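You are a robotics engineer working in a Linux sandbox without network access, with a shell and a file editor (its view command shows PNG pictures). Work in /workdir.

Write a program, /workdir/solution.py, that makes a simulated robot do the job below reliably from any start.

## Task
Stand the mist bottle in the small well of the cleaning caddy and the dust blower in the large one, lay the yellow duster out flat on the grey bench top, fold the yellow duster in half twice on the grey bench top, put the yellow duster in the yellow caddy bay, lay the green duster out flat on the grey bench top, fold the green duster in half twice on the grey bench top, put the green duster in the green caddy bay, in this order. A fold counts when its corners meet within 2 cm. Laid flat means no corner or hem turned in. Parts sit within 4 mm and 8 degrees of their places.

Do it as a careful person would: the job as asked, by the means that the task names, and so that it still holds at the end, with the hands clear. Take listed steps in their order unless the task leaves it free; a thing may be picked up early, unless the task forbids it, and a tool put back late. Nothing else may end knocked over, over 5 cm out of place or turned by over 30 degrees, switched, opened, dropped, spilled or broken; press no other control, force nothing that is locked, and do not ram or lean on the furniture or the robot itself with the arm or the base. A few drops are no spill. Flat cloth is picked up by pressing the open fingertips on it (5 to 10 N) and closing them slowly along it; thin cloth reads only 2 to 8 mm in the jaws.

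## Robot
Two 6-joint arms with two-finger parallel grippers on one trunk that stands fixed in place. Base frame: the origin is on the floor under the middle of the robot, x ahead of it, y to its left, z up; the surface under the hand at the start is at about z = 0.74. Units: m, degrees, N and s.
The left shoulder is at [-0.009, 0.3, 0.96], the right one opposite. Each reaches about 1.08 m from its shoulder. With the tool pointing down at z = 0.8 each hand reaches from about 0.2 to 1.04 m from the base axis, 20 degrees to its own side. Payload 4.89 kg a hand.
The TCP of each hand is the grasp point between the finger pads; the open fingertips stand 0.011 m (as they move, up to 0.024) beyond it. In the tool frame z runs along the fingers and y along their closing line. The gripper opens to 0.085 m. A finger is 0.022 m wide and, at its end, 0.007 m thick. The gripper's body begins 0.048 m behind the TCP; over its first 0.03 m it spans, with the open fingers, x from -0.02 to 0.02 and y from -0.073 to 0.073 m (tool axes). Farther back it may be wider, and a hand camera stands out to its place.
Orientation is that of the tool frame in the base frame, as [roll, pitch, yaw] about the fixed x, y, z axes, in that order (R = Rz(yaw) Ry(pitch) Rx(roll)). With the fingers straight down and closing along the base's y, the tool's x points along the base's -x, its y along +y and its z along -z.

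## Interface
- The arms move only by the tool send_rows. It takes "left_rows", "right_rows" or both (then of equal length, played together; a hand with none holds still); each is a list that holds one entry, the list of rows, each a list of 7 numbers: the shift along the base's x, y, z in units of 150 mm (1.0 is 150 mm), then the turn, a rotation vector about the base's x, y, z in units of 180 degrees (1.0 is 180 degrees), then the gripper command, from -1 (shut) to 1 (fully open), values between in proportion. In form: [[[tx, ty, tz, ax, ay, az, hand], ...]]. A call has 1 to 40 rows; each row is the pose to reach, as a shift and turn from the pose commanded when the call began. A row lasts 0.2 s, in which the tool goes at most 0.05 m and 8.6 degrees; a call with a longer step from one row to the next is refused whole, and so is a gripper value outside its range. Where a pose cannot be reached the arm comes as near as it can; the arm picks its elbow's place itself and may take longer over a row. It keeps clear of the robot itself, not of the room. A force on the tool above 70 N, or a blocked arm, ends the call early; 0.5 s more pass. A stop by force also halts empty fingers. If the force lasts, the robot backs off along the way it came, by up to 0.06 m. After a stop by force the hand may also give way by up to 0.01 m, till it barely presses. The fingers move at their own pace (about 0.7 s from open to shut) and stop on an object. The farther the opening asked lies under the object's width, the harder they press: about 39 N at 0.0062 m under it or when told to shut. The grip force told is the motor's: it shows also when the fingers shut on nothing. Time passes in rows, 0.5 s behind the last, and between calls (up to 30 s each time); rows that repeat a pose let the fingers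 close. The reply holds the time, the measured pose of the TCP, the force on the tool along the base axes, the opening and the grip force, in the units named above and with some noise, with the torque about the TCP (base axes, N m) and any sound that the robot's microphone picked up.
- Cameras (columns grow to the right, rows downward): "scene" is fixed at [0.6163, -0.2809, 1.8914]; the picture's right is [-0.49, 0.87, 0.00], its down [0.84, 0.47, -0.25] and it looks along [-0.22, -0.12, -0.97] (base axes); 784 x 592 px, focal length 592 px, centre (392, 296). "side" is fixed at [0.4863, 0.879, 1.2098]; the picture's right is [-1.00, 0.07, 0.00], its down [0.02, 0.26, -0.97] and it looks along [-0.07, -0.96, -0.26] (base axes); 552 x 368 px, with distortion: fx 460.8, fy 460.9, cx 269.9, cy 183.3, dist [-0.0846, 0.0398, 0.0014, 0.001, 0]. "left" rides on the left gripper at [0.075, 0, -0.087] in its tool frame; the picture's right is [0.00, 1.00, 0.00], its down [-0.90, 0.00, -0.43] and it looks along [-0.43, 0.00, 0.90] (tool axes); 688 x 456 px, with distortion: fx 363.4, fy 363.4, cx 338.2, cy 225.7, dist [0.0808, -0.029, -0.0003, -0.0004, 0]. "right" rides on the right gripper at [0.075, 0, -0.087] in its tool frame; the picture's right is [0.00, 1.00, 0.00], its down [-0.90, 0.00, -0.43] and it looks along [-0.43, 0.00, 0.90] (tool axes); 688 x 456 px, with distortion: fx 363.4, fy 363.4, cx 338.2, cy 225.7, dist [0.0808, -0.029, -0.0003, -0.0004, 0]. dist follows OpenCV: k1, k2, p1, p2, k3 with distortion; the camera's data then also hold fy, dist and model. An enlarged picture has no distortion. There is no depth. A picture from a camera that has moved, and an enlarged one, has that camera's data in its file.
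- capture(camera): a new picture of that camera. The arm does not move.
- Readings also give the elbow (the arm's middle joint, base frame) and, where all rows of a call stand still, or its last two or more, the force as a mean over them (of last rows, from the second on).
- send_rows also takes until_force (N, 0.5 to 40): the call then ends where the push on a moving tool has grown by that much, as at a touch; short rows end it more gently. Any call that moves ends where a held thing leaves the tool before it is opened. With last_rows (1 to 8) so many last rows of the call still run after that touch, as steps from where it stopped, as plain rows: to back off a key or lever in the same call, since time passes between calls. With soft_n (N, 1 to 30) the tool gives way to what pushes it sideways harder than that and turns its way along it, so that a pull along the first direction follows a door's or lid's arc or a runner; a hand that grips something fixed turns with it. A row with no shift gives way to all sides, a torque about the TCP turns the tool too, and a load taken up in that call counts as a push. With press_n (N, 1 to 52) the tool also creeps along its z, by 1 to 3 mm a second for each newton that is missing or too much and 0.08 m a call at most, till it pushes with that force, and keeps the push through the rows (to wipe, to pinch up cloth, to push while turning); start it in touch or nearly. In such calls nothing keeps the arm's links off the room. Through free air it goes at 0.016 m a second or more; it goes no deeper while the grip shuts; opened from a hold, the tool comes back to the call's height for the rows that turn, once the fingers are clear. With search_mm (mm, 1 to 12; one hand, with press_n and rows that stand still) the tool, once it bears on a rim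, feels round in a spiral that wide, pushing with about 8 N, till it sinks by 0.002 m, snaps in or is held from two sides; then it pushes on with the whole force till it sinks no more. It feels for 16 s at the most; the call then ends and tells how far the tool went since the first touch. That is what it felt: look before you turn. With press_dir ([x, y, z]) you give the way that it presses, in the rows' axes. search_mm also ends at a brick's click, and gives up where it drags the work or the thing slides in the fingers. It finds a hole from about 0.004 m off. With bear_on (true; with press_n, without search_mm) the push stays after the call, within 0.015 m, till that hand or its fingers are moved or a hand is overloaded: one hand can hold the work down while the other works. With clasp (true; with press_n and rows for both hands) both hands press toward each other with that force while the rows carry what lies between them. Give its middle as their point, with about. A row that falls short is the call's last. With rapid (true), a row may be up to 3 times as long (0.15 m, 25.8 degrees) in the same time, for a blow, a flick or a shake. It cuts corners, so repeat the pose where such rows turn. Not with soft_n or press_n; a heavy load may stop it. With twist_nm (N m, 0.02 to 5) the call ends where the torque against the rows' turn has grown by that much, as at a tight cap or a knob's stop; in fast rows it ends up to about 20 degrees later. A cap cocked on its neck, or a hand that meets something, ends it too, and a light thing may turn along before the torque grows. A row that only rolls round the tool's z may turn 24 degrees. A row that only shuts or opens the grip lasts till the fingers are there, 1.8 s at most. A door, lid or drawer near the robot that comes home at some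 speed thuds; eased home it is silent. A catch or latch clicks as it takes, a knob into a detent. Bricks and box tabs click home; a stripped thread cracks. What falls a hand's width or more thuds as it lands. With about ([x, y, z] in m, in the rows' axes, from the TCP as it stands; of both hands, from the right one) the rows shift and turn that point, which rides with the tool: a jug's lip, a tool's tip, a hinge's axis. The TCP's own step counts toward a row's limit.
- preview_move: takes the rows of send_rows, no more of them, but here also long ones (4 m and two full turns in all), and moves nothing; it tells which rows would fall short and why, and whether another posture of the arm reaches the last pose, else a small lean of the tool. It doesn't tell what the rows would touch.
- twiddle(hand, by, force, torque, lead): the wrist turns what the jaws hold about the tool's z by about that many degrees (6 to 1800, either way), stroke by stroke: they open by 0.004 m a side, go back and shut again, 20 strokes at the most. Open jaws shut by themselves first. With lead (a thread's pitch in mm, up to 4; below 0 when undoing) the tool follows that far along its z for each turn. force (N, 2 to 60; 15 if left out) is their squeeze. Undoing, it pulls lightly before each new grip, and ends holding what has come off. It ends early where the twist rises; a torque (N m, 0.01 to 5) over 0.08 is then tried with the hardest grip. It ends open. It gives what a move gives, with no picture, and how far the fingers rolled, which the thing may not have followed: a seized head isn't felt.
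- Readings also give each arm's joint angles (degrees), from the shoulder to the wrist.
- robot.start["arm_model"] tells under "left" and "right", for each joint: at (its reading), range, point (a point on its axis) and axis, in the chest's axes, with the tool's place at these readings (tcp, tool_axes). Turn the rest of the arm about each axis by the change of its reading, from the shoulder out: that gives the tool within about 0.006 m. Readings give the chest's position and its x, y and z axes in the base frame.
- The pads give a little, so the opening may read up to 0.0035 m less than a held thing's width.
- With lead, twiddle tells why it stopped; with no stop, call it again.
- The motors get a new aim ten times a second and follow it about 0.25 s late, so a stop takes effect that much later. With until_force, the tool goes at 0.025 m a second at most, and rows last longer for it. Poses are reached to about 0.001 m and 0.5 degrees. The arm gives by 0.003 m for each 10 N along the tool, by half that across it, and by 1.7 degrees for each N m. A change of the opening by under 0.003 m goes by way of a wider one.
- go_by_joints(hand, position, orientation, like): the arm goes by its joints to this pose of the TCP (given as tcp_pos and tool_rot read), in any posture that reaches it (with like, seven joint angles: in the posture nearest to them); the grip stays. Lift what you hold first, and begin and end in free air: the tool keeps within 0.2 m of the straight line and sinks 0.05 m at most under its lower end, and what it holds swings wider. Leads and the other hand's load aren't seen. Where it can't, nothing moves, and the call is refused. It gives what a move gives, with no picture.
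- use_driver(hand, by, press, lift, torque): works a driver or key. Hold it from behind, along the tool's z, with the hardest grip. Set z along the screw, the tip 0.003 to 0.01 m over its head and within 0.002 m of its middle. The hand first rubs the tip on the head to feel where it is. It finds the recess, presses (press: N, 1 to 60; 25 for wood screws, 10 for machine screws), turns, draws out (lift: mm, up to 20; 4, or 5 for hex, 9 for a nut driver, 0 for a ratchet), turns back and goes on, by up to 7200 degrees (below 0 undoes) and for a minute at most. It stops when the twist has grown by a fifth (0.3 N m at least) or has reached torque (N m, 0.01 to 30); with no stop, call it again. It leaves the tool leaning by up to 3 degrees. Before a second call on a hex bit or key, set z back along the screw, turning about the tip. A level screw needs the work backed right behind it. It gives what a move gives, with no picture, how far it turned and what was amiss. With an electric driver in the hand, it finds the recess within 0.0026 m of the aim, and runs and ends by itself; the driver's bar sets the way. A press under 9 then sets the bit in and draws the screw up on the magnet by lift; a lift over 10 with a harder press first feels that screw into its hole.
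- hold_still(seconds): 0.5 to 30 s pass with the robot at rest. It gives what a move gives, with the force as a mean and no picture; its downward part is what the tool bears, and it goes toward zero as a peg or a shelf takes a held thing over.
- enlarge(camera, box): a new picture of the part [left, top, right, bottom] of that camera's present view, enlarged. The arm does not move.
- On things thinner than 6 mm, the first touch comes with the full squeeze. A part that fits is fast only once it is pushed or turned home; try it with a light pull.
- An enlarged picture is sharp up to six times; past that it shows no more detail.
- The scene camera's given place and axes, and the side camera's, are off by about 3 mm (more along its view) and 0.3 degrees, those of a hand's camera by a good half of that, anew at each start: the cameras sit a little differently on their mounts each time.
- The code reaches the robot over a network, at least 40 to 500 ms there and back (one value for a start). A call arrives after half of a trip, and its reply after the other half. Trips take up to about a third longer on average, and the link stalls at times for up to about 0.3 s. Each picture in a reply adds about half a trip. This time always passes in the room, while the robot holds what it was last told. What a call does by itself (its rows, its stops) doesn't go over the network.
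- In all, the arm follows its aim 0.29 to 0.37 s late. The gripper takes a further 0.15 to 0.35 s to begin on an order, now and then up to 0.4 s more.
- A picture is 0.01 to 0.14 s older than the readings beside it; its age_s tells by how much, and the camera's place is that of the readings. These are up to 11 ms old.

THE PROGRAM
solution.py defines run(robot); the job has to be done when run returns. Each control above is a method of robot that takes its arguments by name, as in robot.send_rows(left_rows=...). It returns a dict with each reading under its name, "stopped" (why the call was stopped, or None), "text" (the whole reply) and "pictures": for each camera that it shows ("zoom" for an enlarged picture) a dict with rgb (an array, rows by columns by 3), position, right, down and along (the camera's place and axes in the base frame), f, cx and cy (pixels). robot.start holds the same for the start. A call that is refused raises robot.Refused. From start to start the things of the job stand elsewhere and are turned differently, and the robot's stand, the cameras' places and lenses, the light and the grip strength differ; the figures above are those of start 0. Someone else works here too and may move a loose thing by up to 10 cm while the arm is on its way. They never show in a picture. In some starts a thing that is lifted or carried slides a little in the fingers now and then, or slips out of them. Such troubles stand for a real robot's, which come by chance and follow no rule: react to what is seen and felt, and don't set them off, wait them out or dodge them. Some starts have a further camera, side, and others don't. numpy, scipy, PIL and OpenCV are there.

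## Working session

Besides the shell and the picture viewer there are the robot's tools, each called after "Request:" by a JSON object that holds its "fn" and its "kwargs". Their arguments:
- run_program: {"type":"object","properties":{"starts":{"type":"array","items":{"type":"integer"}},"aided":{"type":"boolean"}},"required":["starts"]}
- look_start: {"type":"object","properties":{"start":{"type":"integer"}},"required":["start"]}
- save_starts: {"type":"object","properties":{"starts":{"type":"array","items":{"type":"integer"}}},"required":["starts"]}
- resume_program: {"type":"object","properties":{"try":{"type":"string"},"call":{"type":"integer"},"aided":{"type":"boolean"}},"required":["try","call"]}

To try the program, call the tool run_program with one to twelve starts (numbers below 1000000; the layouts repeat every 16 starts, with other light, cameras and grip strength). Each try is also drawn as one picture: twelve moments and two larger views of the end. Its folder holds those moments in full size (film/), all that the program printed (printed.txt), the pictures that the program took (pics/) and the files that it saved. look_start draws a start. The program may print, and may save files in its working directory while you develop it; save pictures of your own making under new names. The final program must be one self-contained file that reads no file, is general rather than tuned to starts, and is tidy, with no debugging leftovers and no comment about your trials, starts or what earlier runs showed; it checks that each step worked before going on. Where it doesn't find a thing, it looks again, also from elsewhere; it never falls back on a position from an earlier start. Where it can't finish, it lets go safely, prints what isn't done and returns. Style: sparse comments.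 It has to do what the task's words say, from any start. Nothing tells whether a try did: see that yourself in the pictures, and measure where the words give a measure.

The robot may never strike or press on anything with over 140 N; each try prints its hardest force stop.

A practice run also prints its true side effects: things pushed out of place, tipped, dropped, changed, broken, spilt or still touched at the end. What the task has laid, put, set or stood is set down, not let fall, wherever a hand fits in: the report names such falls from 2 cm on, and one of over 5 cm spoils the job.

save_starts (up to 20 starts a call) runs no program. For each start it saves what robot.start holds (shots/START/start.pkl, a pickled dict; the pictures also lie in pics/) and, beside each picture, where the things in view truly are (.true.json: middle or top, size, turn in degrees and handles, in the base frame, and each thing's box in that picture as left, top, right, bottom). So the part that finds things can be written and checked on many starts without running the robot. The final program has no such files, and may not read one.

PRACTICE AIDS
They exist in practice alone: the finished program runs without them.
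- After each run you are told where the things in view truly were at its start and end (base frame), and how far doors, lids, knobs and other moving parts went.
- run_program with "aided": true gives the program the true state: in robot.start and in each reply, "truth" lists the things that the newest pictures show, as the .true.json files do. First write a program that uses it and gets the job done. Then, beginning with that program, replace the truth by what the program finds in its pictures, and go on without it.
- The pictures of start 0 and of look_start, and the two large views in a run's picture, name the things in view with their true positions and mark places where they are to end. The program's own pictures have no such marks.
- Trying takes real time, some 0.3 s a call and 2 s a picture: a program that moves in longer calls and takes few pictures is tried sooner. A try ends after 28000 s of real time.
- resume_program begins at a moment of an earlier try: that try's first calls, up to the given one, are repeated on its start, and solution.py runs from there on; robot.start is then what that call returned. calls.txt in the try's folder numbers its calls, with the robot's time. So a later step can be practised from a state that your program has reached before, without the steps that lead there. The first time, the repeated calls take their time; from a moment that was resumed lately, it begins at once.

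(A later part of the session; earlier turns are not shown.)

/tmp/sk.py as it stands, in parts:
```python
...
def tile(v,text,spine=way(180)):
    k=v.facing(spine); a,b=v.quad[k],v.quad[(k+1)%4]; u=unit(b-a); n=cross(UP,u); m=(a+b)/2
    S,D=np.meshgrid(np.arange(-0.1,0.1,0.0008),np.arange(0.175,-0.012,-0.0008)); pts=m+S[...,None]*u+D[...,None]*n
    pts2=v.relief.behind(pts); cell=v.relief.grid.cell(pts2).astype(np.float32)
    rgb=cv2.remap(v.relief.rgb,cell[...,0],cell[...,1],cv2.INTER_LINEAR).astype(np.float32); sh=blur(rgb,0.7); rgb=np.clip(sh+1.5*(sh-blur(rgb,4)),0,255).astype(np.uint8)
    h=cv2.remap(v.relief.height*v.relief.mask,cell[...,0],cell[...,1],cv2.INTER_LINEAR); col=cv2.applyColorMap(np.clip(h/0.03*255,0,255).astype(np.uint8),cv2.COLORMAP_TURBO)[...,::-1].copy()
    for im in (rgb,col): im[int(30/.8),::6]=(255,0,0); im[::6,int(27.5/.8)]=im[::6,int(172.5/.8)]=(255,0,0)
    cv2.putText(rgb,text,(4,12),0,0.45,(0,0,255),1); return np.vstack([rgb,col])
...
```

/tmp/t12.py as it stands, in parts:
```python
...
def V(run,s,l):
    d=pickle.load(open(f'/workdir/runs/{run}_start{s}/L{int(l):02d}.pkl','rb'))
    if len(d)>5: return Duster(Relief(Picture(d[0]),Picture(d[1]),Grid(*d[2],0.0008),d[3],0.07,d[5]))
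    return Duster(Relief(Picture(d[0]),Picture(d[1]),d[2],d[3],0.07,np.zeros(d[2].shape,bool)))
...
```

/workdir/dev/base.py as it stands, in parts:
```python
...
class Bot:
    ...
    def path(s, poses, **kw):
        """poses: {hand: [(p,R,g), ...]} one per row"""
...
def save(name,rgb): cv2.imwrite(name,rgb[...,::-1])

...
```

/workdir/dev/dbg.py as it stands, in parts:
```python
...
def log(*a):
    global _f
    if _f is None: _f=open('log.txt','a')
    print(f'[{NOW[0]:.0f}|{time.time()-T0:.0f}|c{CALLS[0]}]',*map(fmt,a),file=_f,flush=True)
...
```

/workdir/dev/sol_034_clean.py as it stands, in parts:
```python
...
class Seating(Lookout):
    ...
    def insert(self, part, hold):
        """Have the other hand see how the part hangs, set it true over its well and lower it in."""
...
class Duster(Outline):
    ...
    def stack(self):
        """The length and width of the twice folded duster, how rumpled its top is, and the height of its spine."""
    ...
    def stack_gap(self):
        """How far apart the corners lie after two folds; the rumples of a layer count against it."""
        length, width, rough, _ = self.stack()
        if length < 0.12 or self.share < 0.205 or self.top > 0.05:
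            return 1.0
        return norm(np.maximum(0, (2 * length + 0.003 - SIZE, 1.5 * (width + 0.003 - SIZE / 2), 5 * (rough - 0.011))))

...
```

Request:
{"fn": "run_program", "kwargs": {"starts": [460,461,462,463,464,465,466,467,468,469,470,471]}}

```text
start 460: the program ran to its end; ended at 1309 s after 641 calls; force stops 0; side effects: none; picture: runs/034_start460/film.png
truly, at the start (base frame, m): mist bottle middle [0.425, 0.108, 0.766], turned -68.0 degrees; dust blower middle [0.509, 0.191, 0.799], turned 46.0 degrees; yellow duster middle [0.595, -0.363, 0.765]; grey bench top top [0.598, -0.077, 0.74], turned -90.0 degrees; yellow caddy bay top [0.534, -0.042, 0.744], turned -90.0 degrees; green duster middle [0.438, -0.389, 0.762]; green caddy bay top [0.341, -0.042, 0.744], turned -90.0 degrees; cleaning caddy middle [0.438, -0.005, 0.753], turned -90.0 degrees; cloth tub middle [0.508, -0.383, 0.765], turned 99.0 degrees
truly, at the end (base frame, m): mist bottle middle [0.295, 0.098, 0.8], turned -130.0 degrees; dust blower middle [0.384, 0.097, 0.803], turned 46.0 degrees; yellow duster middle [0.533, -0.04, 0.752]; grey bench top top [0.598, -0.077, 0.74], turned -90.0 degrees; yellow caddy bay top [0.54, -0.041, 0.744], turned -90.0 degrees; green duster middle [0.751, -0.062, 0.747]; green caddy bay top [0.347, -0.041, 0.744], turned -90.0 degrees; teal t-shirt middle [0.557, 0.474, 0.774]; cloth tub middle [0.509, -0.383, 0.765], turned 99.0 degrees; wash basket middle [0.46, 0.482, 0.775], turned -90.0 degrees; teal t-shirt middle [0.363, 0.49, 0.774]
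Not done: laying out, folding and stowing the green duster
Not done: the last check of the yellow duster
Not done: the last check of the mist bottle
Not done: the last check of the dust blower

start 461: the program ran to its end; ended at 955 s after 457 calls; force stops 0; side effects: none; picture: runs/034_start461/film.png
truly, at the start (base frame, m): mist bottle middle [0.449, -0.049, 0.796], turned 102.0 degrees; dust blower middle [0.649, -0.386, 0.799], turned -50.0 degrees; yellow duster middle [0.649, -0.582, 0.765]; grey bench top top [0.648, -0.277, 0.74], turned -90.0 degrees; yellow caddy bay top [0.585, -0.242, 0.744], turned -90.0 degrees; green duster middle [0.492, -0.611, 0.762]; green caddy bay top [0.392, -0.242, 0.744], turned -90.0 degrees; cloth tub middle [0.563, -0.604, 0.765], turned 101.0 degrees; cleaning caddy middle [0.488, -0.205, 0.753], turned -90.0 degrees; teal t-shirt middle [0.607, 0.274, 0.774]; wash basket middle [0.51, 0.282, 0.775], turned -90.0 degrees
truly, at the end (base frame, m): mist bottle middle [0.332, -0.101, 0.8], turned 103.0 degrees; dust blower middle [0.422, -0.102, 0.803], turned 142.0 degrees; yellow duster middle [0.571, -0.242, 0.753]; grey bench top top [0.648, -0.277, 0.74], turned -90.0 degrees; yellow caddy bay top [0.577, -0.241, 0.744], turned -90.0 degrees; green duster middle [0.378, -0.231, 0.749]; green caddy bay top [0.384, -0.24, 0.744], turned -90.0 degrees; teal t-shirt middle [0.607, 0.274, 0.774]; cloth tub middle [0.563, -0.604, 0.765], turned 101.0 degrees; wash basket middle [0.51, 0.282, 0.775], turned -90.0 degrees; teal t-shirt middle [0.413, 0.29, 0.774]; cleaning caddy middle [0.48, -0.204, 0.753], turned -90.0 degrees

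start 462: the program ran to its end; ended at 1359 s after 633 calls; force stops 0; side effects: none; picture: runs/034_start462/film.png
truly, at the start (base frame, m): mist bottle middle [0.604, -0.214, 0.8], turned -43.0 degrees; dust blower middle [0.656, -0.367, 0.799], turned -107.0 degrees; yellow duster middle [0.396, -0.7, 0.765]; grey bench top top [0.648, -0.227, 0.74], turned -90.0 degrees; yellow caddy bay top [0.585, -0.192, 0.744], turned -90.0 degrees; green duster middle [0.555, -0.683, 0.762]; green caddy bay top [0.392, -0.192, 0.744], turned -90.0 degrees; cloth tub middle [0.484, -0.685, 0.765], turned -84.0 degrees; cleaning caddy middle [0.488, -0.155, 0.753], turned -90.0 degrees
truly, at the end (base frame, m): mist bottle middle [0.337, -0.053, 0.8], turned -44.0 degrees; dust blower middle [0.428, -0.054, 0.803], turned -106.0 degrees; yellow duster middle [0.574, -0.192, 0.751]; grey bench top top [0.648, -0.227, 0.74], turned -90.0 degrees; yellow caddy bay top [0.583, -0.192, 0.744], turned -90.0 degrees; green duster middle [0.797, -0.176, 0.747]; green caddy bay top [0.39, -0.191, 0.744], turned -90.0 degrees; teal t-shirt middle [0.607, 0.325, 0.774]; wash basket middle [0.51, 0.332, 0.775], turned -90.0 degrees; teal t-shirt middle [0.413, 0.34, 0.774]; cloth tub middle [0.484, -0.685, 0.765], turned -84.0 degrees; cleaning caddy middle [0.486, -0.154, 0.753], turned -90.0 degrees
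Not done: laying out, folding and stowing the green duster
Not done: the last check of the yellow duster
Not done: the last check of the mist bottle
Not done: the last check of the dust blower

start 463: the program ran to its end; ended at 1278 s after 634 calls; force stops 0; side effects: none; picture: runs/034_start463/film.png
truly, at the start (base frame, m): mist bottle middle [0.458, -0.159, 0.8], turned -90.0 degrees; dust blower middle [0.64, 0.056, 0.76], turned -149.0 degrees; yellow duster middle [0.568, -0.743, 0.765]; grey bench top top [0.648, -0.227, 0.74], turned -90.0 degrees; yellow caddy bay top [0.585, -0.192, 0.744], turned -90.0 degrees; green duster middle [0.724, -0.774, 0.762]; green caddy bay top [0.392, -0.192, 0.744], turned -90.0 degrees; cleaning caddy middle [0.488, -0.155, 0.753], turned -90.0 degrees; cloth tub middle [0.656, -0.754, 0.765], turned -101.0 degrees; teal t-shirt middle [0.607, 0.325, 0.774]; wash basket middle [0.51, 0.332, 0.775], turned -90.0 degrees
truly, at the end (base frame, m): mist bottle middle [0.337, -0.052, 0.8], turned -90.0 degrees; dust blower middle [0.426, -0.053, 0.803], turned 101.0 degrees; yellow duster middle [0.578, -0.197, 0.75]; grey bench top top [0.648, -0.227, 0.74], turned -90.0 degrees; yellow caddy bay top [0.583, -0.192, 0.744], turned -90.0 degrees; green duster middle [0.868, 0.0, 0.742]; green caddy bay top [0.39, -0.192, 0.744], turned -90.0 degrees; teal t-shirt middle [0.607, 0.325, 0.774]; wash basket middle [0.51, 0.332, 0.775], turned -90.0 degrees; teal t-shirt middle [0.413, 0.34, 0.774]; cleaning caddy middle [0.486, -0.155, 0.753], turned -90.0 degrees; cloth tub middle [0.656, -0.755, 0.765], turned -101.0 degrees
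Not done: laying out, folding and stowing the green duster
Not done: the last check of the yellow duster
Not done: the last check of the mist bottle
Not done: the last check of the dust blower

start 464: the program ran to its end; ended at 1306 s after 626 calls; force stops 0; side effects: none; picture: runs/034_start464/film.png
truly, at the start (base frame, m): mist bottle middle [0.444, -0.123, 0.8], turned -54.0 degrees; dust blower middle [0.593, -0.365, 0.799], turned -172.0 degrees; yellow duster middle [0.555, -0.772, 0.765]; grey bench top top [0.648, -0.227, 0.74], turned -90.0 degrees; yellow caddy bay top [0.585, -0.192, 0.744], turned -90.0 degrees; green duster middle [0.712, -0.797, 0.762]; green caddy bay top [0.392, -0.192, 0.744], turned -90.0 degrees; cleaning caddy middle [0.488, -0.155, 0.753], turned -90.0 degrees
truly, at the end (base frame, m): mist bottle middle [0.336, -0.049, 0.8], turned -54.0 degrees; dust blower middle [0.424, -0.051, 0.803], turned -172.0 degrees; yellow duster middle [0.57, -0.194, 0.753]; grey bench top top [0.648, -0.227, 0.74], turned -90.0 degrees; yellow caddy bay top [0.58, -0.191, 0.744], turned -91.0 degrees; green duster middle [0.798, -0.17, 0.751]; green caddy bay top [0.387, -0.189, 0.744], turned -91.0 degrees; teal t-shirt middle [0.607, 0.325, 0.774]; wash basket middle [0.51, 0.333, 0.775], turned -90.0 degrees; teal t-shirt middle [0.412, 0.34, 0.774]; cleaning caddy middle [0.483, -0.153, 0.753], turned -91.0 degrees; cloth tub middle [0.644, -0.78, 0.765], turned -99.0 degrees
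Not done: laying out, folding and stowing the green duster
Not done: the last check of the yellow duster
Not done: the last check of the mist bottle
Not done: the last check of the dust blower

start 465: the program ran to its end; ended at 1328 s after 612 calls; force stops 0; side effects: none; picture: runs/034_start465/film.png
truly, at the start (base frame, m): mist bottle middle [0.609, 0.066, 0.796], turned -149.0 degrees; dust blower middle [0.565, -0.307, 0.799], turned -22.0 degrees; yellow duster middle [0.36, -0.687, 0.765]; grey bench top top [0.598, -0.177, 0.74], turned -90.0 degrees; yellow caddy bay top [0.535, -0.142, 0.744], turned -90.0 degrees; green duster middle [0.517, -0.659, 0.762]; green caddy bay top [0.342, -0.142, 0.744], turned -90.0 degrees; cloth tub middle [0.446, -0.666, 0.765], turned -80.0 degrees; cleaning caddy middle [0.438, -0.105, 0.753], turned -90.0 degrees
truly, at the end (base frame, m): mist bottle middle [0.285, -0.002, 0.8], turned -150.0 degrees; dust blower middle [0.375, -0.003, 0.803], turned -21.0 degrees; yellow duster middle [0.742, -0.097, 0.749]; grey bench top top [0.598, -0.177, 0.74], turned -90.0 degrees; yellow caddy bay top [0.529, -0.143, 0.744], turned -91.0 degrees; green duster middle [0.516, -0.66, 0.761]; green caddy bay top [0.336, -0.141, 0.744], turned -91.0 degrees; teal t-shirt middle [0.557, 0.375, 0.774]; wash basket middle [0.46, 0.382, 0.775], turned -90.0 degrees; teal t-shirt middle [0.363, 0.39, 0.774]; cloth tub middle [0.446, -0.666, 0.765], turned -80.0 degrees; cleaning caddy middle [0.433, -0.105, 0.753], turned -91.0 degrees
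Not done: laying out, folding and stowing the yellow duster
Not done: laying out, folding and stowing the green duster
Not done: the last check of the yellow duster
Not done: the last check of the mist bottle
Not done: the last check of the dust blower

start 466: the program ran to its end; ended at 1288 s after 595 calls; force stops 0; side effects: none; picture: runs/034_start466/film.png
truly, at the start (base frame, m): mist bottle middle [0.577, -0.19, 0.8], turned 116.0 degrees; dust blower middle [0.449, 0.076, 0.799], turned 167.0 degrees; yellow duster middle [0.668, -0.475, 0.765]; grey bench top top [0.598, -0.177, 0.74], turned -90.0 degrees; yellow caddy bay top [0.535, -0.142, 0.744], turned -90.0 degrees; green duster middle [0.513, -0.439, 0.762]; green caddy bay top [0.342, -0.142, 0.744], turned -90.0 degrees; cleaning caddy middle [0.438, -0.105, 0.753], turned -90.0 degrees; cloth tub middle [0.58, -0.46, 0.765], turned 77.0 degrees
truly, at the end (base frame, m): mist bottle middle [0.275, -0.007, 0.8], turned 115.0 degrees; dust blower middle [0.367, -0.006, 0.803], turned 168.0 degrees; yellow duster middle [0.517, -0.144, 0.75]; grey bench top top [0.598, -0.177, 0.74], turned -90.0 degrees; yellow caddy bay top [0.524, -0.143, 0.744], turned -89.0 degrees; green duster middle [0.82, 0.011, 0.747]; green caddy bay top [0.331, -0.145, 0.744], turned -89.0 degrees; teal t-shirt middle [0.557, 0.375, 0.774]; cloth tub middle [0.58, -0.46, 0.765], turned 77.0 degrees; wash basket middle [0.46, 0.382, 0.775], turned -90.0 degrees; teal t-shirt middle [0.363, 0.39, 0.774]; cleaning caddy middle [0.427, -0.107, 0.753], turned -89.0 degrees
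Not done: laying out, folding and stowing the green duster
Not done: the last check of the yellow duster
Not done: the last check of the mist bottle
Not done: the last check of the dust blower

start 467: the program ran to its end; ended at 1330 s after 586 calls; force stops 0; side effects: none; picture: runs/034_start467/film.png
truly, at the start (base frame, m): mist bottle middle [0.415, 0.122, 0.758], turned -88.0 degrees; dust blower middle [0.696, -0.403, 0.799], turned -126.0 degrees; yellow duster middle [0.513, -0.762, 0.765]; grey bench top top [0.648, -0.277, 0.74], turned -90.0 degrees; yellow caddy bay top [0.585, -0.242, 0.744], turned -90.0 degrees; green duster middle [0.67, -0.733, 0.762]; green caddy bay top [0.392, -0.242, 0.744], turned -90.0 degrees; cleaning caddy middle [0.488, -0.205, 0.753], turned -90.0 degrees
truly, at the end (base frame, m): mist bottle middle [0.332, -0.099, 0.8], turned -24.0 degrees; dust blower middle [0.423, -0.099, 0.803], turned -132.0 degrees; yellow duster middle [0.794, -0.172, 0.747]; grey bench top top [0.648, -0.277, 0.74], turned -90.0 degrees; yellow caddy bay top [0.576, -0.241, 0.744], turned -91.0 degrees; green duster middle [0.669, -0.733, 0.761]; green caddy bay top [0.383, -0.238, 0.744], turned -91.0 degrees; teal t-shirt middle [0.607, 0.275, 0.774]; wash basket middle [0.51, 0.283, 0.775], turned -90.0 degrees; teal t-shirt middle [0.413, 0.29, 0.774]; cloth tub middle [0.599, -0.74, 0.765], turned -80.0 degrees; cleaning caddy middle [0.48, -0.202, 0.753], turned -91.0 degrees
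Not done: laying out, folding and stowing the yellow duster
Not done: laying out, folding and stowing the green duster
Not done: the last check of the yellow duster
Not done: the last check of the mist bottle
Not done: the last check of the dust blower

start 468: the program ran to its end; ended at 1269 s after 588 calls; force stops 0; side effects: none; picture: runs/034_start468/film.png
truly, at the start (base frame, m): mist bottle middle [0.456, -0.312, 0.796], turned -171.0 degrees; dust blower middle [0.534, -0.043, 0.811], turned 86.0 degrees; yellow duster middle [0.534, -0.71, 0.765]; grey bench top top [0.648, -0.227, 0.74], turned -90.0 degrees; yellow caddy bay top [0.585, -0.192, 0.744], turned -90.0 degrees; green duster middle [0.689, -0.746, 0.762]; green caddy bay top [0.392, -0.192, 0.744], turned -90.0 degrees; cleaning caddy middle [0.488, -0.155, 0.753], turned -90.0 degrees; cloth tub middle [0.622, -0.724, 0.765], turned -103.0 degrees
truly, at the end (base frame, m): mist bottle middle [0.336, -0.054, 0.8], turned -170.0 degrees; dust blower middle [0.427, -0.055, 0.803], turned 86.0 degrees; yellow duster middle [0.825, -0.011, 0.746]; grey bench top top [0.648, -0.227, 0.74], turned -90.0 degrees; yellow caddy bay top [0.583, -0.193, 0.744], turned -90.0 degrees; green duster middle [0.689, -0.746, 0.761]; green caddy bay top [0.39, -0.194, 0.744], turned -90.0 degrees; teal t-shirt middle [0.607, 0.325, 0.774]; wash basket middle [0.51, 0.332, 0.775], turned -90.0 degrees; teal t-shirt middle [0.413, 0.34, 0.774]; cloth tub middle [0.622, -0.724, 0.765], turned -103.0 degrees; cleaning caddy middle [0.486, -0.157, 0.753], turned -90.0 degrees
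Not done: laying out, folding and stowing the yellow duster
Not done: laying out, folding and stowing the green duster
Not done: the last check of the yellow duster
Not done: the last check of the mist bottle
Not done: the last check of the dust blower

start 469: the program ran to its end; ended at 1283 s after 618 calls; force stops 0; side effects: none; picture: runs/034_start469/film.png
truly, at the start (base frame, m): mist bottle middle [0.558, -0.309, 0.796], turned 147.0 degrees; dust blower middle [0.719, -0.031, 0.799], turned 134.0 degrees; yellow duster middle [0.538, -0.776, 0.765]; grey bench top top [0.648, -0.227, 0.74], turned -90.0 degrees; yellow caddy bay top [0.585, -0.192, 0.744], turned -90.0 degrees; green duster middle [0.695, -0.802, 0.762]; green caddy bay top [0.392, -0.192, 0.744], turned -90.0 degrees; teal t-shirt middle [0.413, 0.34, 0.774]; wash basket middle [0.51, 0.332, 0.775], turned -90.0 degrees; teal t-shirt middle [0.607, 0.325, 0.774]; cloth tub middle [0.626, -0.785, 0.765], turned -100.0 degrees
truly, at the end (base frame, m): mist bottle middle [0.342, -0.058, 0.8], turned 143.0 degrees; dust blower middle [0.431, -0.062, 0.803], turned -159.0 degrees; yellow duster middle [0.844, -0.003, 0.743]; grey bench top top [0.648, -0.227, 0.74], turned -90.0 degrees; yellow caddy bay top [0.583, -0.207, 0.744], turned -92.0 degrees; green duster middle [0.694, -0.802, 0.761]; green caddy bay top [0.39, -0.2, 0.744], turned -92.0 degrees; teal t-shirt middle [0.607, 0.325, 0.774]; wash basket middle [0.51, 0.332, 0.775], turned -90.0 degrees; teal t-shirt middle [0.413, 0.34, 0.774]; cleaning caddy middle [0.488, -0.167, 0.753], turned -92.0 degrees; cloth tub middle [0.626, -0.785, 0.765], turned -100.0 degrees
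Not done: laying out, folding and stowing the yellow duster
Not done: laying out, folding and stowing the green duster
Not done: the last check of the yellow duster
Not done: the last check of the mist bottle
Not done: the last check of the dust blower

start 470: the program ran to its end; ended at 1297 s after 528 calls; force stops 0; side effects: none; picture: runs/034_start470/film.png
truly, at the start (base frame, m): mist bottle middle [0.475, -0.026, 0.8], turned -90.0 degrees; dust blower middle [0.513, 0.097, 0.811], turned -49.0 degrees; yellow duster middle [0.459, -0.617, 0.765]; grey bench top top [0.598, -0.077, 0.74], turned -90.0 degrees; yellow caddy bay top [0.535, -0.042, 0.744], turned -90.0 degrees; green duster middle [0.618, -0.629, 0.762]; green caddy bay top [0.342, -0.042, 0.744], turned -90.0 degrees; cleaning caddy middle [0.438, -0.005, 0.753], turned -90.0 degrees; cloth tub middle [0.548, -0.618, 0.765], turned -94.0 degrees
truly, at the end (base frame, m): mist bottle middle [0.289, 0.096, 0.8], turned -90.0 degrees; dust blower middle [0.379, 0.097, 0.803], turned -50.0 degrees; yellow duster middle [0.522, -0.041, 0.751]; grey bench top top [0.598, -0.077, 0.74], turned -90.0 degrees; yellow caddy bay top [0.534, -0.043, 0.744], turned -90.0 degrees; green duster middle [0.791, 0.005, 0.743]; green caddy bay top [0.341, -0.043, 0.744], turned -90.0 degrees; teal t-shirt middle [0.557, 0.475, 0.774]; wash basket middle [0.46, 0.482, 0.775], turned -90.0 degrees; teal t-shirt middle [0.363, 0.49, 0.774]; cloth tub middle [0.548, -0.618, 0.765], turned -94.0 degrees
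Not done: laying out, folding and stowing the green duster
Not done: the last check of the yellow duster
Not done: the last check of the mist bottle
Not done: the last check of the dust blower

start 471: the program ran to its end; ended at 1274 s after 643 calls; force stops 0; side effects: none; picture: runs/034_start471/film.png
truly, at the start (base frame, m): mist bottle middle [0.449, -0.263, 0.8], turned -133.0 degrees; dust blower middle [0.639, -0.169, 0.803], turned -139.0 degrees; yellow duster middle [0.427, -0.679, 0.765]; grey bench top top [0.648, -0.227, 0.74], turned -90.0 degrees; yellow caddy bay top [0.585, -0.192, 0.744], turned -90.0 degrees; green duster middle [0.58, -0.724, 0.762]; green caddy bay top [0.392, -0.192, 0.744], turned -90.0 degrees; cleaning caddy middle [0.488, -0.155, 0.753], turned -90.0 degrees; cloth tub middle [0.514, -0.698, 0.765], turned -107.0 degrees; teal t-shirt middle [0.607, 0.325, 0.774]
truly, at the end (base frame, m): mist bottle middle [0.338, -0.054, 0.8], turned -133.0 degrees; dust blower middle [0.429, -0.053, 0.803], turned -140.0 degrees; yellow duster middle [0.569, -0.194, 0.751]; grey bench top top [0.648, -0.227, 0.74], turned -90.0 degrees; yellow caddy bay top [0.585, -0.192, 0.744], turned -90.0 degrees; green duster middle [0.579, -0.724, 0.761]; green caddy bay top [0.392, -0.192, 0.744], turned -90.0 degrees; teal t-shirt middle [0.607, 0.325, 0.774]; wash basket middle [0.51, 0.332, 0.775], turned -90.0 degrees; teal t-shirt middle [0.413, 0.34, 0.774]; cloth tub middle [0.514, -0.698, 0.765], turned -107.0 degrees; cleaning caddy middle [0.488, -0.155, 0.753], turned -90.0 degrees
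Not done: laying out, folding and stowing the green duster
Not done: the last check of the yellow duster
Not done: the last check of the mist bottle
Not done: the last check of the dust blower
```

```bash
cd /workdir; python3 dev/story.py 034
```

```text
460 [1309|6030|c641] STEPbottle p i i STEPblower M(out of reach left [0.5) p i STEPyellow [01:0.20] T [02:0.20] l 23+ landing [03:0.26] l 28- [04:0.56] 13+ [05:0.71] 16- [06:0.74] 20- [07:0.97] tilt30 FOLD1 [08:0.50 g5] tilt30 FOLD2 C3.2/4.5 U1:d0s0,0 [09:0.24 g9] REDO [10:0.24] l T [11:0.38] 27- [12:0.45] 21+ [13:0.97] tilt30 FOLD1 [14:0.50 g4] tilt30 FOLD2 C3.8/10.6 U2:d0s6,0 [15:0.48 g0] tilt30 FOLD2 C4.0/10.3 U3:d2s6,0 [16:0.48 g1] tilt30 FOLD2 C4.2/3.4 U4:d0s10,0 [17:0.25 g29] REDO [18:0.25] l T [19:0.37] 18- [20:0.43] 18+ [21:0.50] 22- [22:0.87] d [23:0.98] 20- [24:0.97] d d [25:0.98] tilt30 FOLD1 [26:0.50 g3] tilt30 FOLD2 C3.5/4.5 U5:d3s0,0 [27:0.25 g9] STOW [28:0.24] BAY12/0 STEPgreen [29:0.25] T M(the duster is out of) [31:0.22] T [32:0.29] 8- [33:0.41] 15- [34:0.82] d d [35:0.88] d [36:0.86] d d [37:0.85] 18- [38:0.93] d [39:0.96] tilt30 FOLD1 [40:0.50 g9] tilt30 FOLD2 C3.7/3.6 U6:d10s0,0 [41:0.26 g27] REDO END4
461 [955|3969|c457] STEPbottle p i searched STEPblower p M(stopped in row 9 (righ) p i STEPyellow [01:0.20] T [02:0.21] l 12- [03:0.66] 22- [04:0.96] d [05:1.00] tilt30 FOLD1 [06:0.50 g7] tilt30 FOLD2 C4.2/4.4 U1:d-13s0,0 [07:0.49 g4] tilt30 FOLD2 C4.0/4.1 U2:d3s0,6 [08:0.25 g27] REDO [09:0.26] l T [10:0.52] 25+ [11:0.47] l 21- [12:0.93] d d [13:0.97] tilt30 FOLD1 [14:0.50 g6] tilt30 FOLD2 C6.5/4.0 U3:d2s0,0 [15:0.25 g23] STOW [16:0.23] BAY18/0 STEPgreen [17:0.25] T [18:0.22] l 28- landing [19:0.41] 19+ [20:0.81] d d [21:0.95] d [22:0.99] tilt30 FOLD1 [23:0.50 g4] tilt30 FOLD2 C3.7/4.8 U4:d-4s3,0 [24:0.25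 g12] STOW [25:0.25] BAY14/0 STEPcheck [26:0.23] BAY17/0 STEPcheck STEPcheck END0
462 [1359|6349|c633] STEPbottle p i searched STEPblower p i STEPyellow [01:0.20] M(the cloth is not in) [02:0.22] T [03:0.32] 21- [04:0.46] 19+ [05:0.65] 18- [06:0.88] d [07:0.94] d d [08:0.97] tilt30 FOLD1 [09:0.51 g12] tilt30 FOLD2 C4.1/3.9 U1:d6s4,0 [10:0.26 g28] REDO [11:0.26] l T [12:0.40] 13- [13:0.40] l 7- [14:0.47] 19- [15:0.92] d d [16:0.93] d [17:0.97] tilt30 FOLD1 [18:0.50 g5] tilt30 FOLD2 C5.0/7.9 U2:d4s0,0 [19:0.48 g3] tilt30 FOLD2 C4.5/9.7 U3:d2s0,0 [20:0.48 g2] tilt30 FOLD2 C6.0/8.4 U4:d-0s0,0 [21:0.48 g0] tilt30 FOLD2 C7.1/8.7 U5:d2s0,0 [22:0.48 g4] tilt30 FOLD2 C7.5/8.1 [23:0.24 g6] STOW [24:0.23] BAY10/0 STEPgreen [25:0.24] T [26:0.21] l M(the cloth is not in) [27:0.21] 21+ [28:0.72] 19- [29:0.94] 20- [30:0.97] d d [31:0.97] tilt30 FOLD1 [32:0.50 g5] tilt30 FOLD2 C3.2/5.8 U6:d8s0,3 [33:0.26 g55] REDO [34:0.26] l T [35:0.52] 25+ [36:0.49] l 22- M(stopped in row 9 (left) [37:0.94] 22+ [38:0.97] tilt30 FOLD1 [39:0.50 g3] tilt30 FOLD2 C5.1/5.3 U7:d0s0,0 [40:0.24 g6] REDO END4
463 [1278|5942|c634] STEPbottle p i STEPblower p i searched STEPyellow TIGHT [01:0.21] T [02:0.27] l 25- [03:0.32] l 22+ [04:0.74] 20- [05:0.96] tilt30 FOLD1 [06:0.50 g3] tilt30 FOLD2 C3.3/3.9 U1:d12s0,0 [07:0.25 g16] STOW [08:0.27] BAY34/0 [09:0.27] T [10:0.35] 18+ [11:0.70] 18- [12:0.75] 20- [13:0.90] d d [14:0.95] d [15:0.93] 20+ [16:0.94] d d [17:0.98] tilt30 FOLD1 [18:0.49 g5] tilt30 FOLD2 C2.7/3.1 U2:d-14s0,0 [19:0.48 g6] tilt30 FOLD2 C3.3/3.2 U3:d-14s0,0 [20:0.27 g53] REDO [21:0.26] l T [22:0.49] 16- [23:0.78] 15- [24:0.83] d d [25:0.88] 20- [26:0.91] cannot d d [27:0.90] M(the cloth is not in) [28:0.85] d d [29:0.91] 21- [30:0.97] tilt30 FOLD1 [31:0.50 g7] tilt30 FOLD2 C3.2/4.1 U4:d11s0,3 [32:0.25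 g24] STOW [33:0.26] BAY23/0 STEPgreen [34:0.23] T [35:0.18] l 14- [36:0.28] l 33+ [37:0.38] 21- [38:0.78] 22+ END4
464 [1306|6178|c626] STEPbottle p i STEPblower p i STEPyellow TIGHT [01:0.20] T [02:0.16] l M(the cloth is not in) [03:0.16] 22+ landing [04:0.26] l 23- [05:0.56] 24- [06:0.95] d TIGHT [07:0.98] tilt30 FOLD1 [08:0.50 g7] tilt30 FOLD2 C3.9/4.0 U1:d3s0,0 [09:0.25 g12] STOW [10:0.24] BAY11/0 STEPgreen [11:0.23] T [12:0.36] 18+ TIGHT [13:0.32] l 23- [14:0.38] l T [15:0.42] 17+ [16:0.90] cannot d d [17:0.97] tilt30 FOLD1 [18:0.50 g4] tilt30 FOLD2 C3.9/2.9 U2:d-2s0,6 [19:0.27 g94] REDO [20:0.27] l T [21:0.34] 18+ [22:0.36] l 19- landing [23:0.31] l T [24:0.47] 17- [25:0.47] l 7- [26:0.47] l T [27:0.44] 16+ [28:0.35] l 20- [29:0.44] l T [30:0.38] 20- [31:0.45] 21+ [32:0.82] cannot d d [33:0.88] 18+ [34:0.89] d d [35:0.95] 20- [36:0.94] 18+ [37:0.95] tilt30 FOLD1 [38:0.48 g6] tilt30 FOLD2 C3.6/3.1 U3:d8s0,0 [39:0.24 g30] REDO END4
465 [1328|6269|c612] STEPbottle p i searched STEPblower p i STEPyellow [01:0.20] T [02:0.33] 26- [03:0.30] l 17+ [04:0.70] 18- [05:0.95] d d [06:1.01] tilt30 FOLD1 [07:0.51 g9] tilt30 FOLD2 C4.4/4.8 U1:d0s3,0 [08:0.26 g30] REDO [09:0.26] l T [10:0.49] 20+ [11:0.47] l 23- [12:0.43] l T [13:0.43] 18- [14:0.45] l 21- [15:0.44] l T [16:0.41] 19- [17:0.44] l 21- [18:0.52] 16- [19:0.50] l M(the cloth is not in) T [20:0.36] T [21:0.33] 19+ [22:0.56] 18- [23:0.85] d d [24:0.95] M(the cloth is not in) [25:0.92] d d [26:0.94] 19- [27:0.95] 20- [28:0.95] 18- [29:0.93] d d [30:0.90] 17- [31:0.90] d d [32:0.96] tilt30 FOLD1 [33:0.50 g4] tilt30 FOLD2 C2.9/5.0 U2:d-6s0,0 [34:0.24 g12] REDO END5
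466 [1288|5921|c595] STEPbottle p i STEPblower p i STEPyellow [01:0.20] T [02:0.49] 12+ [03:0.65] 21- [04:0.98] tilt30 FOLD1 [05:0.50 g4] tilt30 FOLD2 C3.8/8.2 U1:d0s0,4 [06:0.48 g0] tilt30 FOLD2 C6.6/10.9 U2:d0s0,8 [07:0.48 g3] tilt30 FOLD2 C6.1/3.8 U3:d1s0,7 [08:0.25 g14] STOW [09:0.27] BAY28/0 STEPgreen [10:0.25] T [11:0.29] l M(stopped in row 13 (rig) T [12:0.43] 14- [13:0.51] 23+ [14:0.62] M(stopped in row 14 (lef) T [15:0.50] 18- [16:0.94] d d [17:0.96] d [18:0.98] 22+ [19:0.96] d [20:0.99] tilt30 FOLD1 [21:0.48 g237] REDO [22:0.48] l M(the cloth is not in) [23:0.45] 23+ [24:0.42] l T [25:0.47] 19+ [26:0.49] l 24+ [27:0.56] 22- [28:0.93] cannot d d [29:0.99] d [30:1.00] tilt30 FOLD1 [31:0.50 g7] tilt30 FOLD2 C3.9/3.5 U4:d1s0,5 [32:0.25 g23] STOW TIGHT [33:0.25] BAY52/0 TIGHT M(stopped in row 11 (rig) TIGHT [34:0.25] T [35:0.26] 16+ [36:0.25] l 21- [37:0.46] 13+ END4
467 [1330|6307|c586] STEPbottle p i STEPblower M(out of reach left [0.4) p i STEPyellow [01:0.20] T [02:0.19] l 22- [03:0.19] l 19- [04:0.22] l T [05:0.24] l 23+ [06:0.66] 38- landing [07:0.36] l T [08:0.30] l 20- [09:0.70] 21+ [10:0.87] 20- [11:0.96] d [12:1.00] tilt30 FOLD1 [13:0.49 g4] tilt30 FOLD2 C3.8/10.4 U1:d2s0,7 [14:0.49 g2] tilt30 FOLD2 C3.7/10.9 U2:d-2s0,7 [15:0.48 g3] tilt30 FOLD2 C6.1/10.8 U3:d-0s0,8 [16:0.48 g2] tilt30 FOLD2 C4.6/10.4 U4:d-2s0,8 [17:0.48 g1] tilt30 FOLD2 C4.1/10.8 [18:0.27 g65] REDO [19:0.27] l T [20:0.28] l 7- [21:0.24] l M(the cloth is not in) [22:0.24] T [23:0.24] l 8+ [24:0.33] 25- M(the cloth is not in) T [25:0.34] 14- [26:0.45] 17+ [27:0.61] 24- [28:0.73] 19- [29:0.92] d d [30:0.85] 22- [31:0.94] 21- [32:0.93] cannot d TIGHT [33:0.94] 20- [34:0.94] 20- [35:0.96] tilt30 FOLD1 [36:0.50 g5] tilt30 FOLD2 C4.1/4.0 U5:d-4s0,5 [37:0.25 g26] REDO END5
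468 [1268|5982|c588] STEPbottle p i searched STEPblower p i STEPyellow [01:0.21] T [02:0.40] 26- [03:0.48] 16+ [04:0.67] 20- [05:0.97] d TIGHT [06:1.01] tilt30 FOLD1 [07:0.51 g6] tilt30 FOLD2 C4.0/10.4 U1:d0s0,4 [08:0.50 g5] tilt30 FOLD2 C2.8/9.7 U2:d-3s0,6 [09:0.49 g1] tilt30 FOLD2 C3.9/4.0 U3:d3s0,4 [10:0.27 g44] REDO [11:0.27] l T [12:0.26] l M(the cloth is not in) [13:0.25] 14- [14:0.26] l M(the cloth is not in) [15:0.26] T [16:0.44] 7- landing [17:0.40] l 23- [18:0.39] l T [19:0.28] l 22- [20:0.53] 20- [21:0.50] l 20+ [22:0.92] d [23:0.97] tilt30 FOLD1 [24:0.50 g10] tilt30 FOLD2 C3.2/3.6 U4:d-0s12,0 [25:0.25 g30] REDO [26:0.25] l T [27:0.36] 23- [28:0.50] 23+ [29:0.88] d d [30:0.92] d [31:0.92] d cannot [32:0.95] d [33:0.91] 21- [34:0.99] tilt30 FOLD1 [35:0.50 g8] tilt30 FOLD2 C3.1/3.6 U5:d-8s0,16 [36:0.47 g11] tilt30 FOLD2 C3.1/8.5 U6:d-12s0,19 [37:0.49 g6] tilt30 FOLD2 C3.7/4.1 U7:d-4s0,19 [38:0.25 g18] REDO [39:0.25] l T [40:0.62] 18- END5
469 [1283|5639|c618] STEPbottle p i searched STEPblower p M(stopped in row 8 (righ) p i STEPyellow [01:0.20] T [02:0.16] l 36+ landing [03:0.63] 22- [04:0.99] tilt30 FOLD1 [05:0.51 g11] tilt30 FOLD2 C3.5/5.4 U1:d8s0,0 [06:0.26 g27] REDO [07:0.26] l T [08:0.26] l 23+ landing TIGHT [09:0.40] 20- [10:0.51] 20- [11:0.56] 20- [12:0.58] 20- [13:0.58] T [14:0.47] 10- [15:0.51] l 21- [16:0.93] 17- [17:0.91] d [18:0.97] 21- [19:0.95] 23- [20:0.83] 19- [21:0.87] d d [22:0.94] d d [23:0.98] 21- [24:0.95] 21- [25:0.95] 19- [26:0.98] tilt30 FOLD1 [27:0.51 g8] tilt30 FOLD2 C3.7/3.7 U2:d-9s0,13 [28:0.27 g69] REDO [29:0.27] l T [30:0.47] 27+ [31:0.53] 20- [32:0.87] d cannot [33:0.90] 20- [34:0.81] 19- [35:0.92] d d [36:0.97] 20- END5
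470 [1297|5426|c528] STEPbottle p i searched STEPblower p i STEPyellow [01:0.20] T [02:0.14] l 38- [03:0.49] 14+ [04:0.54] 13- [05:0.78] 17- [06:0.81] d d [07:0.88] 17- [08:0.83] d d [09:0.88] 20- [10:0.90] cannot d d [11:0.90] 17- [12:0.85] d d [13:0.81] 20- [14:0.86] 17- [15:0.87] cannot d d [16:0.87] 20- [17:0.90] cannot d d [18:0.94] 19+ [19:0.97] 20- [20:0.97] 20- [21:0.97] tilt30 FOLD1 [22:0.50 g1] tilt30 FOLD2 C4.0/9.1 U1:d2s10,0 [23:0.48 g1] tilt30 FOLD2 C3.2/8.2 U2:d5s11,0 [24:0.48 g0] tilt30 FOLD2 C6.4/4.1 U3:d-4s10,0 [25:0.25 g20] STOW [26:0.24] BAY18/0 STEPgreen [27:0.23] T [28:0.21] l M(stopped in row 12 (rig) T [29:0.40] 24+ [30:0.51] 20- END4
471 [1274|6127|c643] STEPbottle p i STEPblower p i STEPyellow [01:0.20] T [02:0.25] l 6- landing [03:0.38] 20- [04:0.50] 16- [05:0.46] l 19+ [06:0.91] d [07:0.94] d d [08:0.97] tilt30 FOLD1 [09:0.50 g7] tilt30 FOLD2 C4.1/12.1 U1:d-6s0,10 [10:0.48 g3] tilt30 FOLD2 C4.3/11.7 U2:d-2s0,9 [11:0.49 g4] tilt30 FOLD2 C4.3/11.1 U3:d0s0,11 [12:0.48 g0] tilt30 FOLD2 C4.7/4.0 U4:d-2s18,9 [13:0.48 g3] tilt30 FOLD2 C4.1/3.7 [14:0.26 g32] REDO [15:0.26] l T [16:0.47] 20- [17:0.47] l M(the cloth is not in) [18:0.44] T [19:0.36] 19- [20:0.60] 31- [21:0.38] l 20+ [22:0.92] d d [23:0.98] 21- [24:0.96] 20- [25:0.96] 21- [26:0.94] 20- [27:0.94] 20- [28:0.95] 20- [29:0.96] 21- [30:0.97] 21- [31:0.96] 21- [32:0.95] tilt30 FOLD1 [33:0.50 g4] tilt30 FOLD2 C3.9/4.0 U5:d-8s14,0 [34:0.25 g5] STOW [35:0.24] BAY13/0 STEPgreen END4
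```

```bash
cd /tmp; cat sk2.py; cat > sk3.py <<'E'
import sys; sys.path.insert(0,'/tmp')
from sk import *
def stacks(run):
    for d in sorted(glob.glob(f'/workdir/runs/{run}_start*')):
        s=d.split('start')[1]; info=None; u=''
        for l in open(d+'/log.txt'):
            w=l.split()
            if len(w)<2: continue
            if w[1]=='FOLD' and w[2]=='2': info=w[3:7]; u=''
            if w[1]=='CATCH': c=f'{float(w[2])*1000:.1f}/{float(w[3])*1000:.1f}'
            if w[1]=='UNEVEN': u=w[2]+' '+w[3]+w[4]
            if w[1]=='look' and info:
                if float(w[5])<0.35: yield s,int(w[2][1:]),info,c,u
                info=None
if __name__=='__main__':
    ims=[]
    for s,l,info,c,u in stacks('034'):
        v=V('034',s,l); st=v.stack()
        print(s,l,info,c,u,f'g{v.stack_gap()*1000:.0f}',(np.array(st)*1000).round(),round(v.share,3))
        ims.append(tile(v,f'{s}:{l} d{st[0]*1000:.0f} w{st[1]*1000:.0f} g{v.stack_gap()*1000:.0f} b{st[3]*1000:.0f}'))
    ims+=[ims[0]*0]*(-len(ims)%16)
    for k in range(0,len(ims),16): save(f'/tmp/m{k//16}.png',np.vstack([np.hstack(ims[i:i+8]) for i in range(k,k+16,8)]))
E
python3 sk3.py
```

```text
import sys; sys.path.insert(0,'/tmp')
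from sk import *
ims=[]
for run in sys.argv[2].split(','):
  for d in sorted(glob.glob(f'/workdir/runs/{run}_start*')):
    L=open(d+'/log.txt').read().split('\n'); s=d.split('start')[1]
    for i,l in enumerate(L):
        if ' CATCH' in l:
            nxt=next((m for m in L[i:i+20] if ' look ' in m),None)
            if not nxt: continue
            n=int(nxt.split()[2][1:]); v=V(run,s,n); ss,dd=v.measured(way(180)); w=l.split()
            ims.append(tile(v,f'{s}:{n} d{dd.max()*1000:.0f} g{v.stack_gap()*1000:.0f} C{float(w[2])*1000:.1f}/{float(w[3])*1000:.1f}'))
c=int(sys.argv[1]); ims+=[ims[0]*0]*(-len(ims)%c); save('/tmp/m.png',np.vstack([np.hstack(ims[i:i+c]) for i in range(0,len(ims),c)]))
460 9 ['0.058', '0.022', '20', '-20'] 3.2/4.5 1 [119.5,119.][0.,0.] g9 [145. 148.  10.  27.] 0.24
460 17 ['0.062', '0.026', '16', '-24'] 4.2/3.4 4 [126.5,126.25][9.5,0.] g29 [156. 152.  10.  23.] 0.253
460 27 ['0.058', '0.022', '20', '-20'] 3.5/4.5 5 [122.,118.75][0.,0.] g9 [145. 148.   7.  20.] 0.246
460 41 ['0.058', '0.022', '16', '-24'] 3.7/3.6 6 [126.,116.5][0.,0.] g27 [156. 148.  11.  17.] 0.257
461 8 ['0.05', '0.022', '20', '-20'] 4.0/4.1 2 [129.5,126.25][0.,5.75] g27 [157. 145.  10.   9.] 0.254
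461 15 ['0.058', '0.022', '20', '-20'] 6.5/4.0 3 [119.25,117.5][0.,0.] g23 [153. 150.   8.  21.] 0.246
461 24 ['0.058', '0.022', '20', '-20'] 3.7/4.8 4 [120.5,124.][3.,0.] g12 [146. 149.   9.  19.] 0.25
462 10 ['0.058', '0.022', '20', '-20'] 4.1/3.9 1 [123.,117.5][4.5,0.] g28 [156. 149.  11.  12.] 0.258
462 23 ['0.058', '0.022', '20', '-20'] 7.5/8.1  g6 [142. 146.  10.  17.] 0.242
462 33 ['0.058', '0.022', '20', '-20'] 3.2/5.8 6 [125.5,117.][0.,3.] g55 [163. 150.  18.  20.] 0.261
462 40 ['0.058', '0.022', '20', '-20'] 5.1/5.3 7 [117.5,117.5][0.,0.] g6 [145. 145.  10.  26.] 0.243
463 7 ['0.058', '0.022', '20', '-20'] 3.3/3.9 1 [122.5,110.5][0.,0.] g16 [149. 150.  10.  16.] 0.253
463 20 ['0.05', '0.022', '20', '-20'] 3.3/3.2 3 [120.5,134.][0.,0.] g53 [168. 156.  13.  16.] 0.266
463 32 ['0.058', '0.022', '20', '-20'] 3.2/4.1 4 [124.25,113.5][0.,3.] g24 [152. 150.  14.  18.] 0.252
464 9 ['0.058', '0.022', '20', '-20'] 3.9/4.0 1 [116.,113.25][0.,0.] g12 [146. 145.  13.  17.] 0.246
464 19 ['0.058', '0.022', '20', '-20'] 3.9/2.9 2 [121.5,123.5][0.,5.5] g94 [171. 158.  25.  18.] 0.275
464 39 ['0.058', '0.022', '20', '-20'] 3.6/3.1 3 [123.,115.][0.,0.] g30 [156. 144.  14.  18.] 0.243
465 8 ['0.058', '0.022', '16', '-24'] 4.4/4.8 1 [119.5,119.][3.,0.] g30 [157. 152.   7.  17.] 0.262
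465 34 ['0.058', '0.022', '16', '-24'] 2.9/5.0 2 [116.,122.5][0.,0.] g12 [147. 148.  10.  26.] 0.243
466 8 ['0.062', '0.026', '16', '-24'] 6.1/3.8 3 [117.5,116.5][0.,7.] g14 [149. 148.   8.  18.] 0.253
466 32 ['0.058', '0.022', '16', '-24'] 3.9/3.5 4 [128.,127.25][0.,5.25] g23 [150. 155.   9.  21.] 0.254
467 18 ['0.058', '0.022', '20', '-20'] 4.1/10.8  g65 [172. 151.  17.  15.] 0.267
467 37 ['0.058', '0.022', '20', '-20'] 4.1/4.0 5 [121.,125.][0.,5.] g26 [155. 148.  12.  13.] 0.255
468 10 ['0.062', '0.026', '20', '-20'] 3.9/4.0 3 [116.75,114.][0.,4.] g44 [153. 168.  12.  17.] 0.273
468 25 ['0.058', '0.022', '20', '-20'] 3.2/3.6 4 [130.5,131.][12.,0.] g30 [159. 142.  10.  23.] 0.25
468 38 ['0.062', '0.026', '24', '-20'] 3.7/4.1 7 [117.,121.][0.,19.] g18 [149. 152.  10.  28.] 0.253
469 6 ['0.058', '0.022', '20', '-20'] 3.5/5.4 1 [124.5,116.5][0.,0.] g27 [153. 153.  13.  24.] 0.255
469 28 ['0.058', '0.022', '20', '-20'] 3.7/3.7 2 [119.75,128.5][0.,13.] g69 [172. 161.  17.  22.] 0.27
470 25 ['0.062', '0.026', '16', '-24'] 6.4/4.1 3 [115.,118.5][10.5,0.] g20 [153. 148.   8.  15.] 0.254
471 14 ['0.058', '0.022', '24', '-20'] 4.1/3.7  g32 [159. 145.   8.  11.] 0.258
471 34 ['0.058', '0.022', '20', '-20'] 3.9/4.0 5 [113.,121.][13.75,0.] g5 [146. 143.   7.  14.] 0.246
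```

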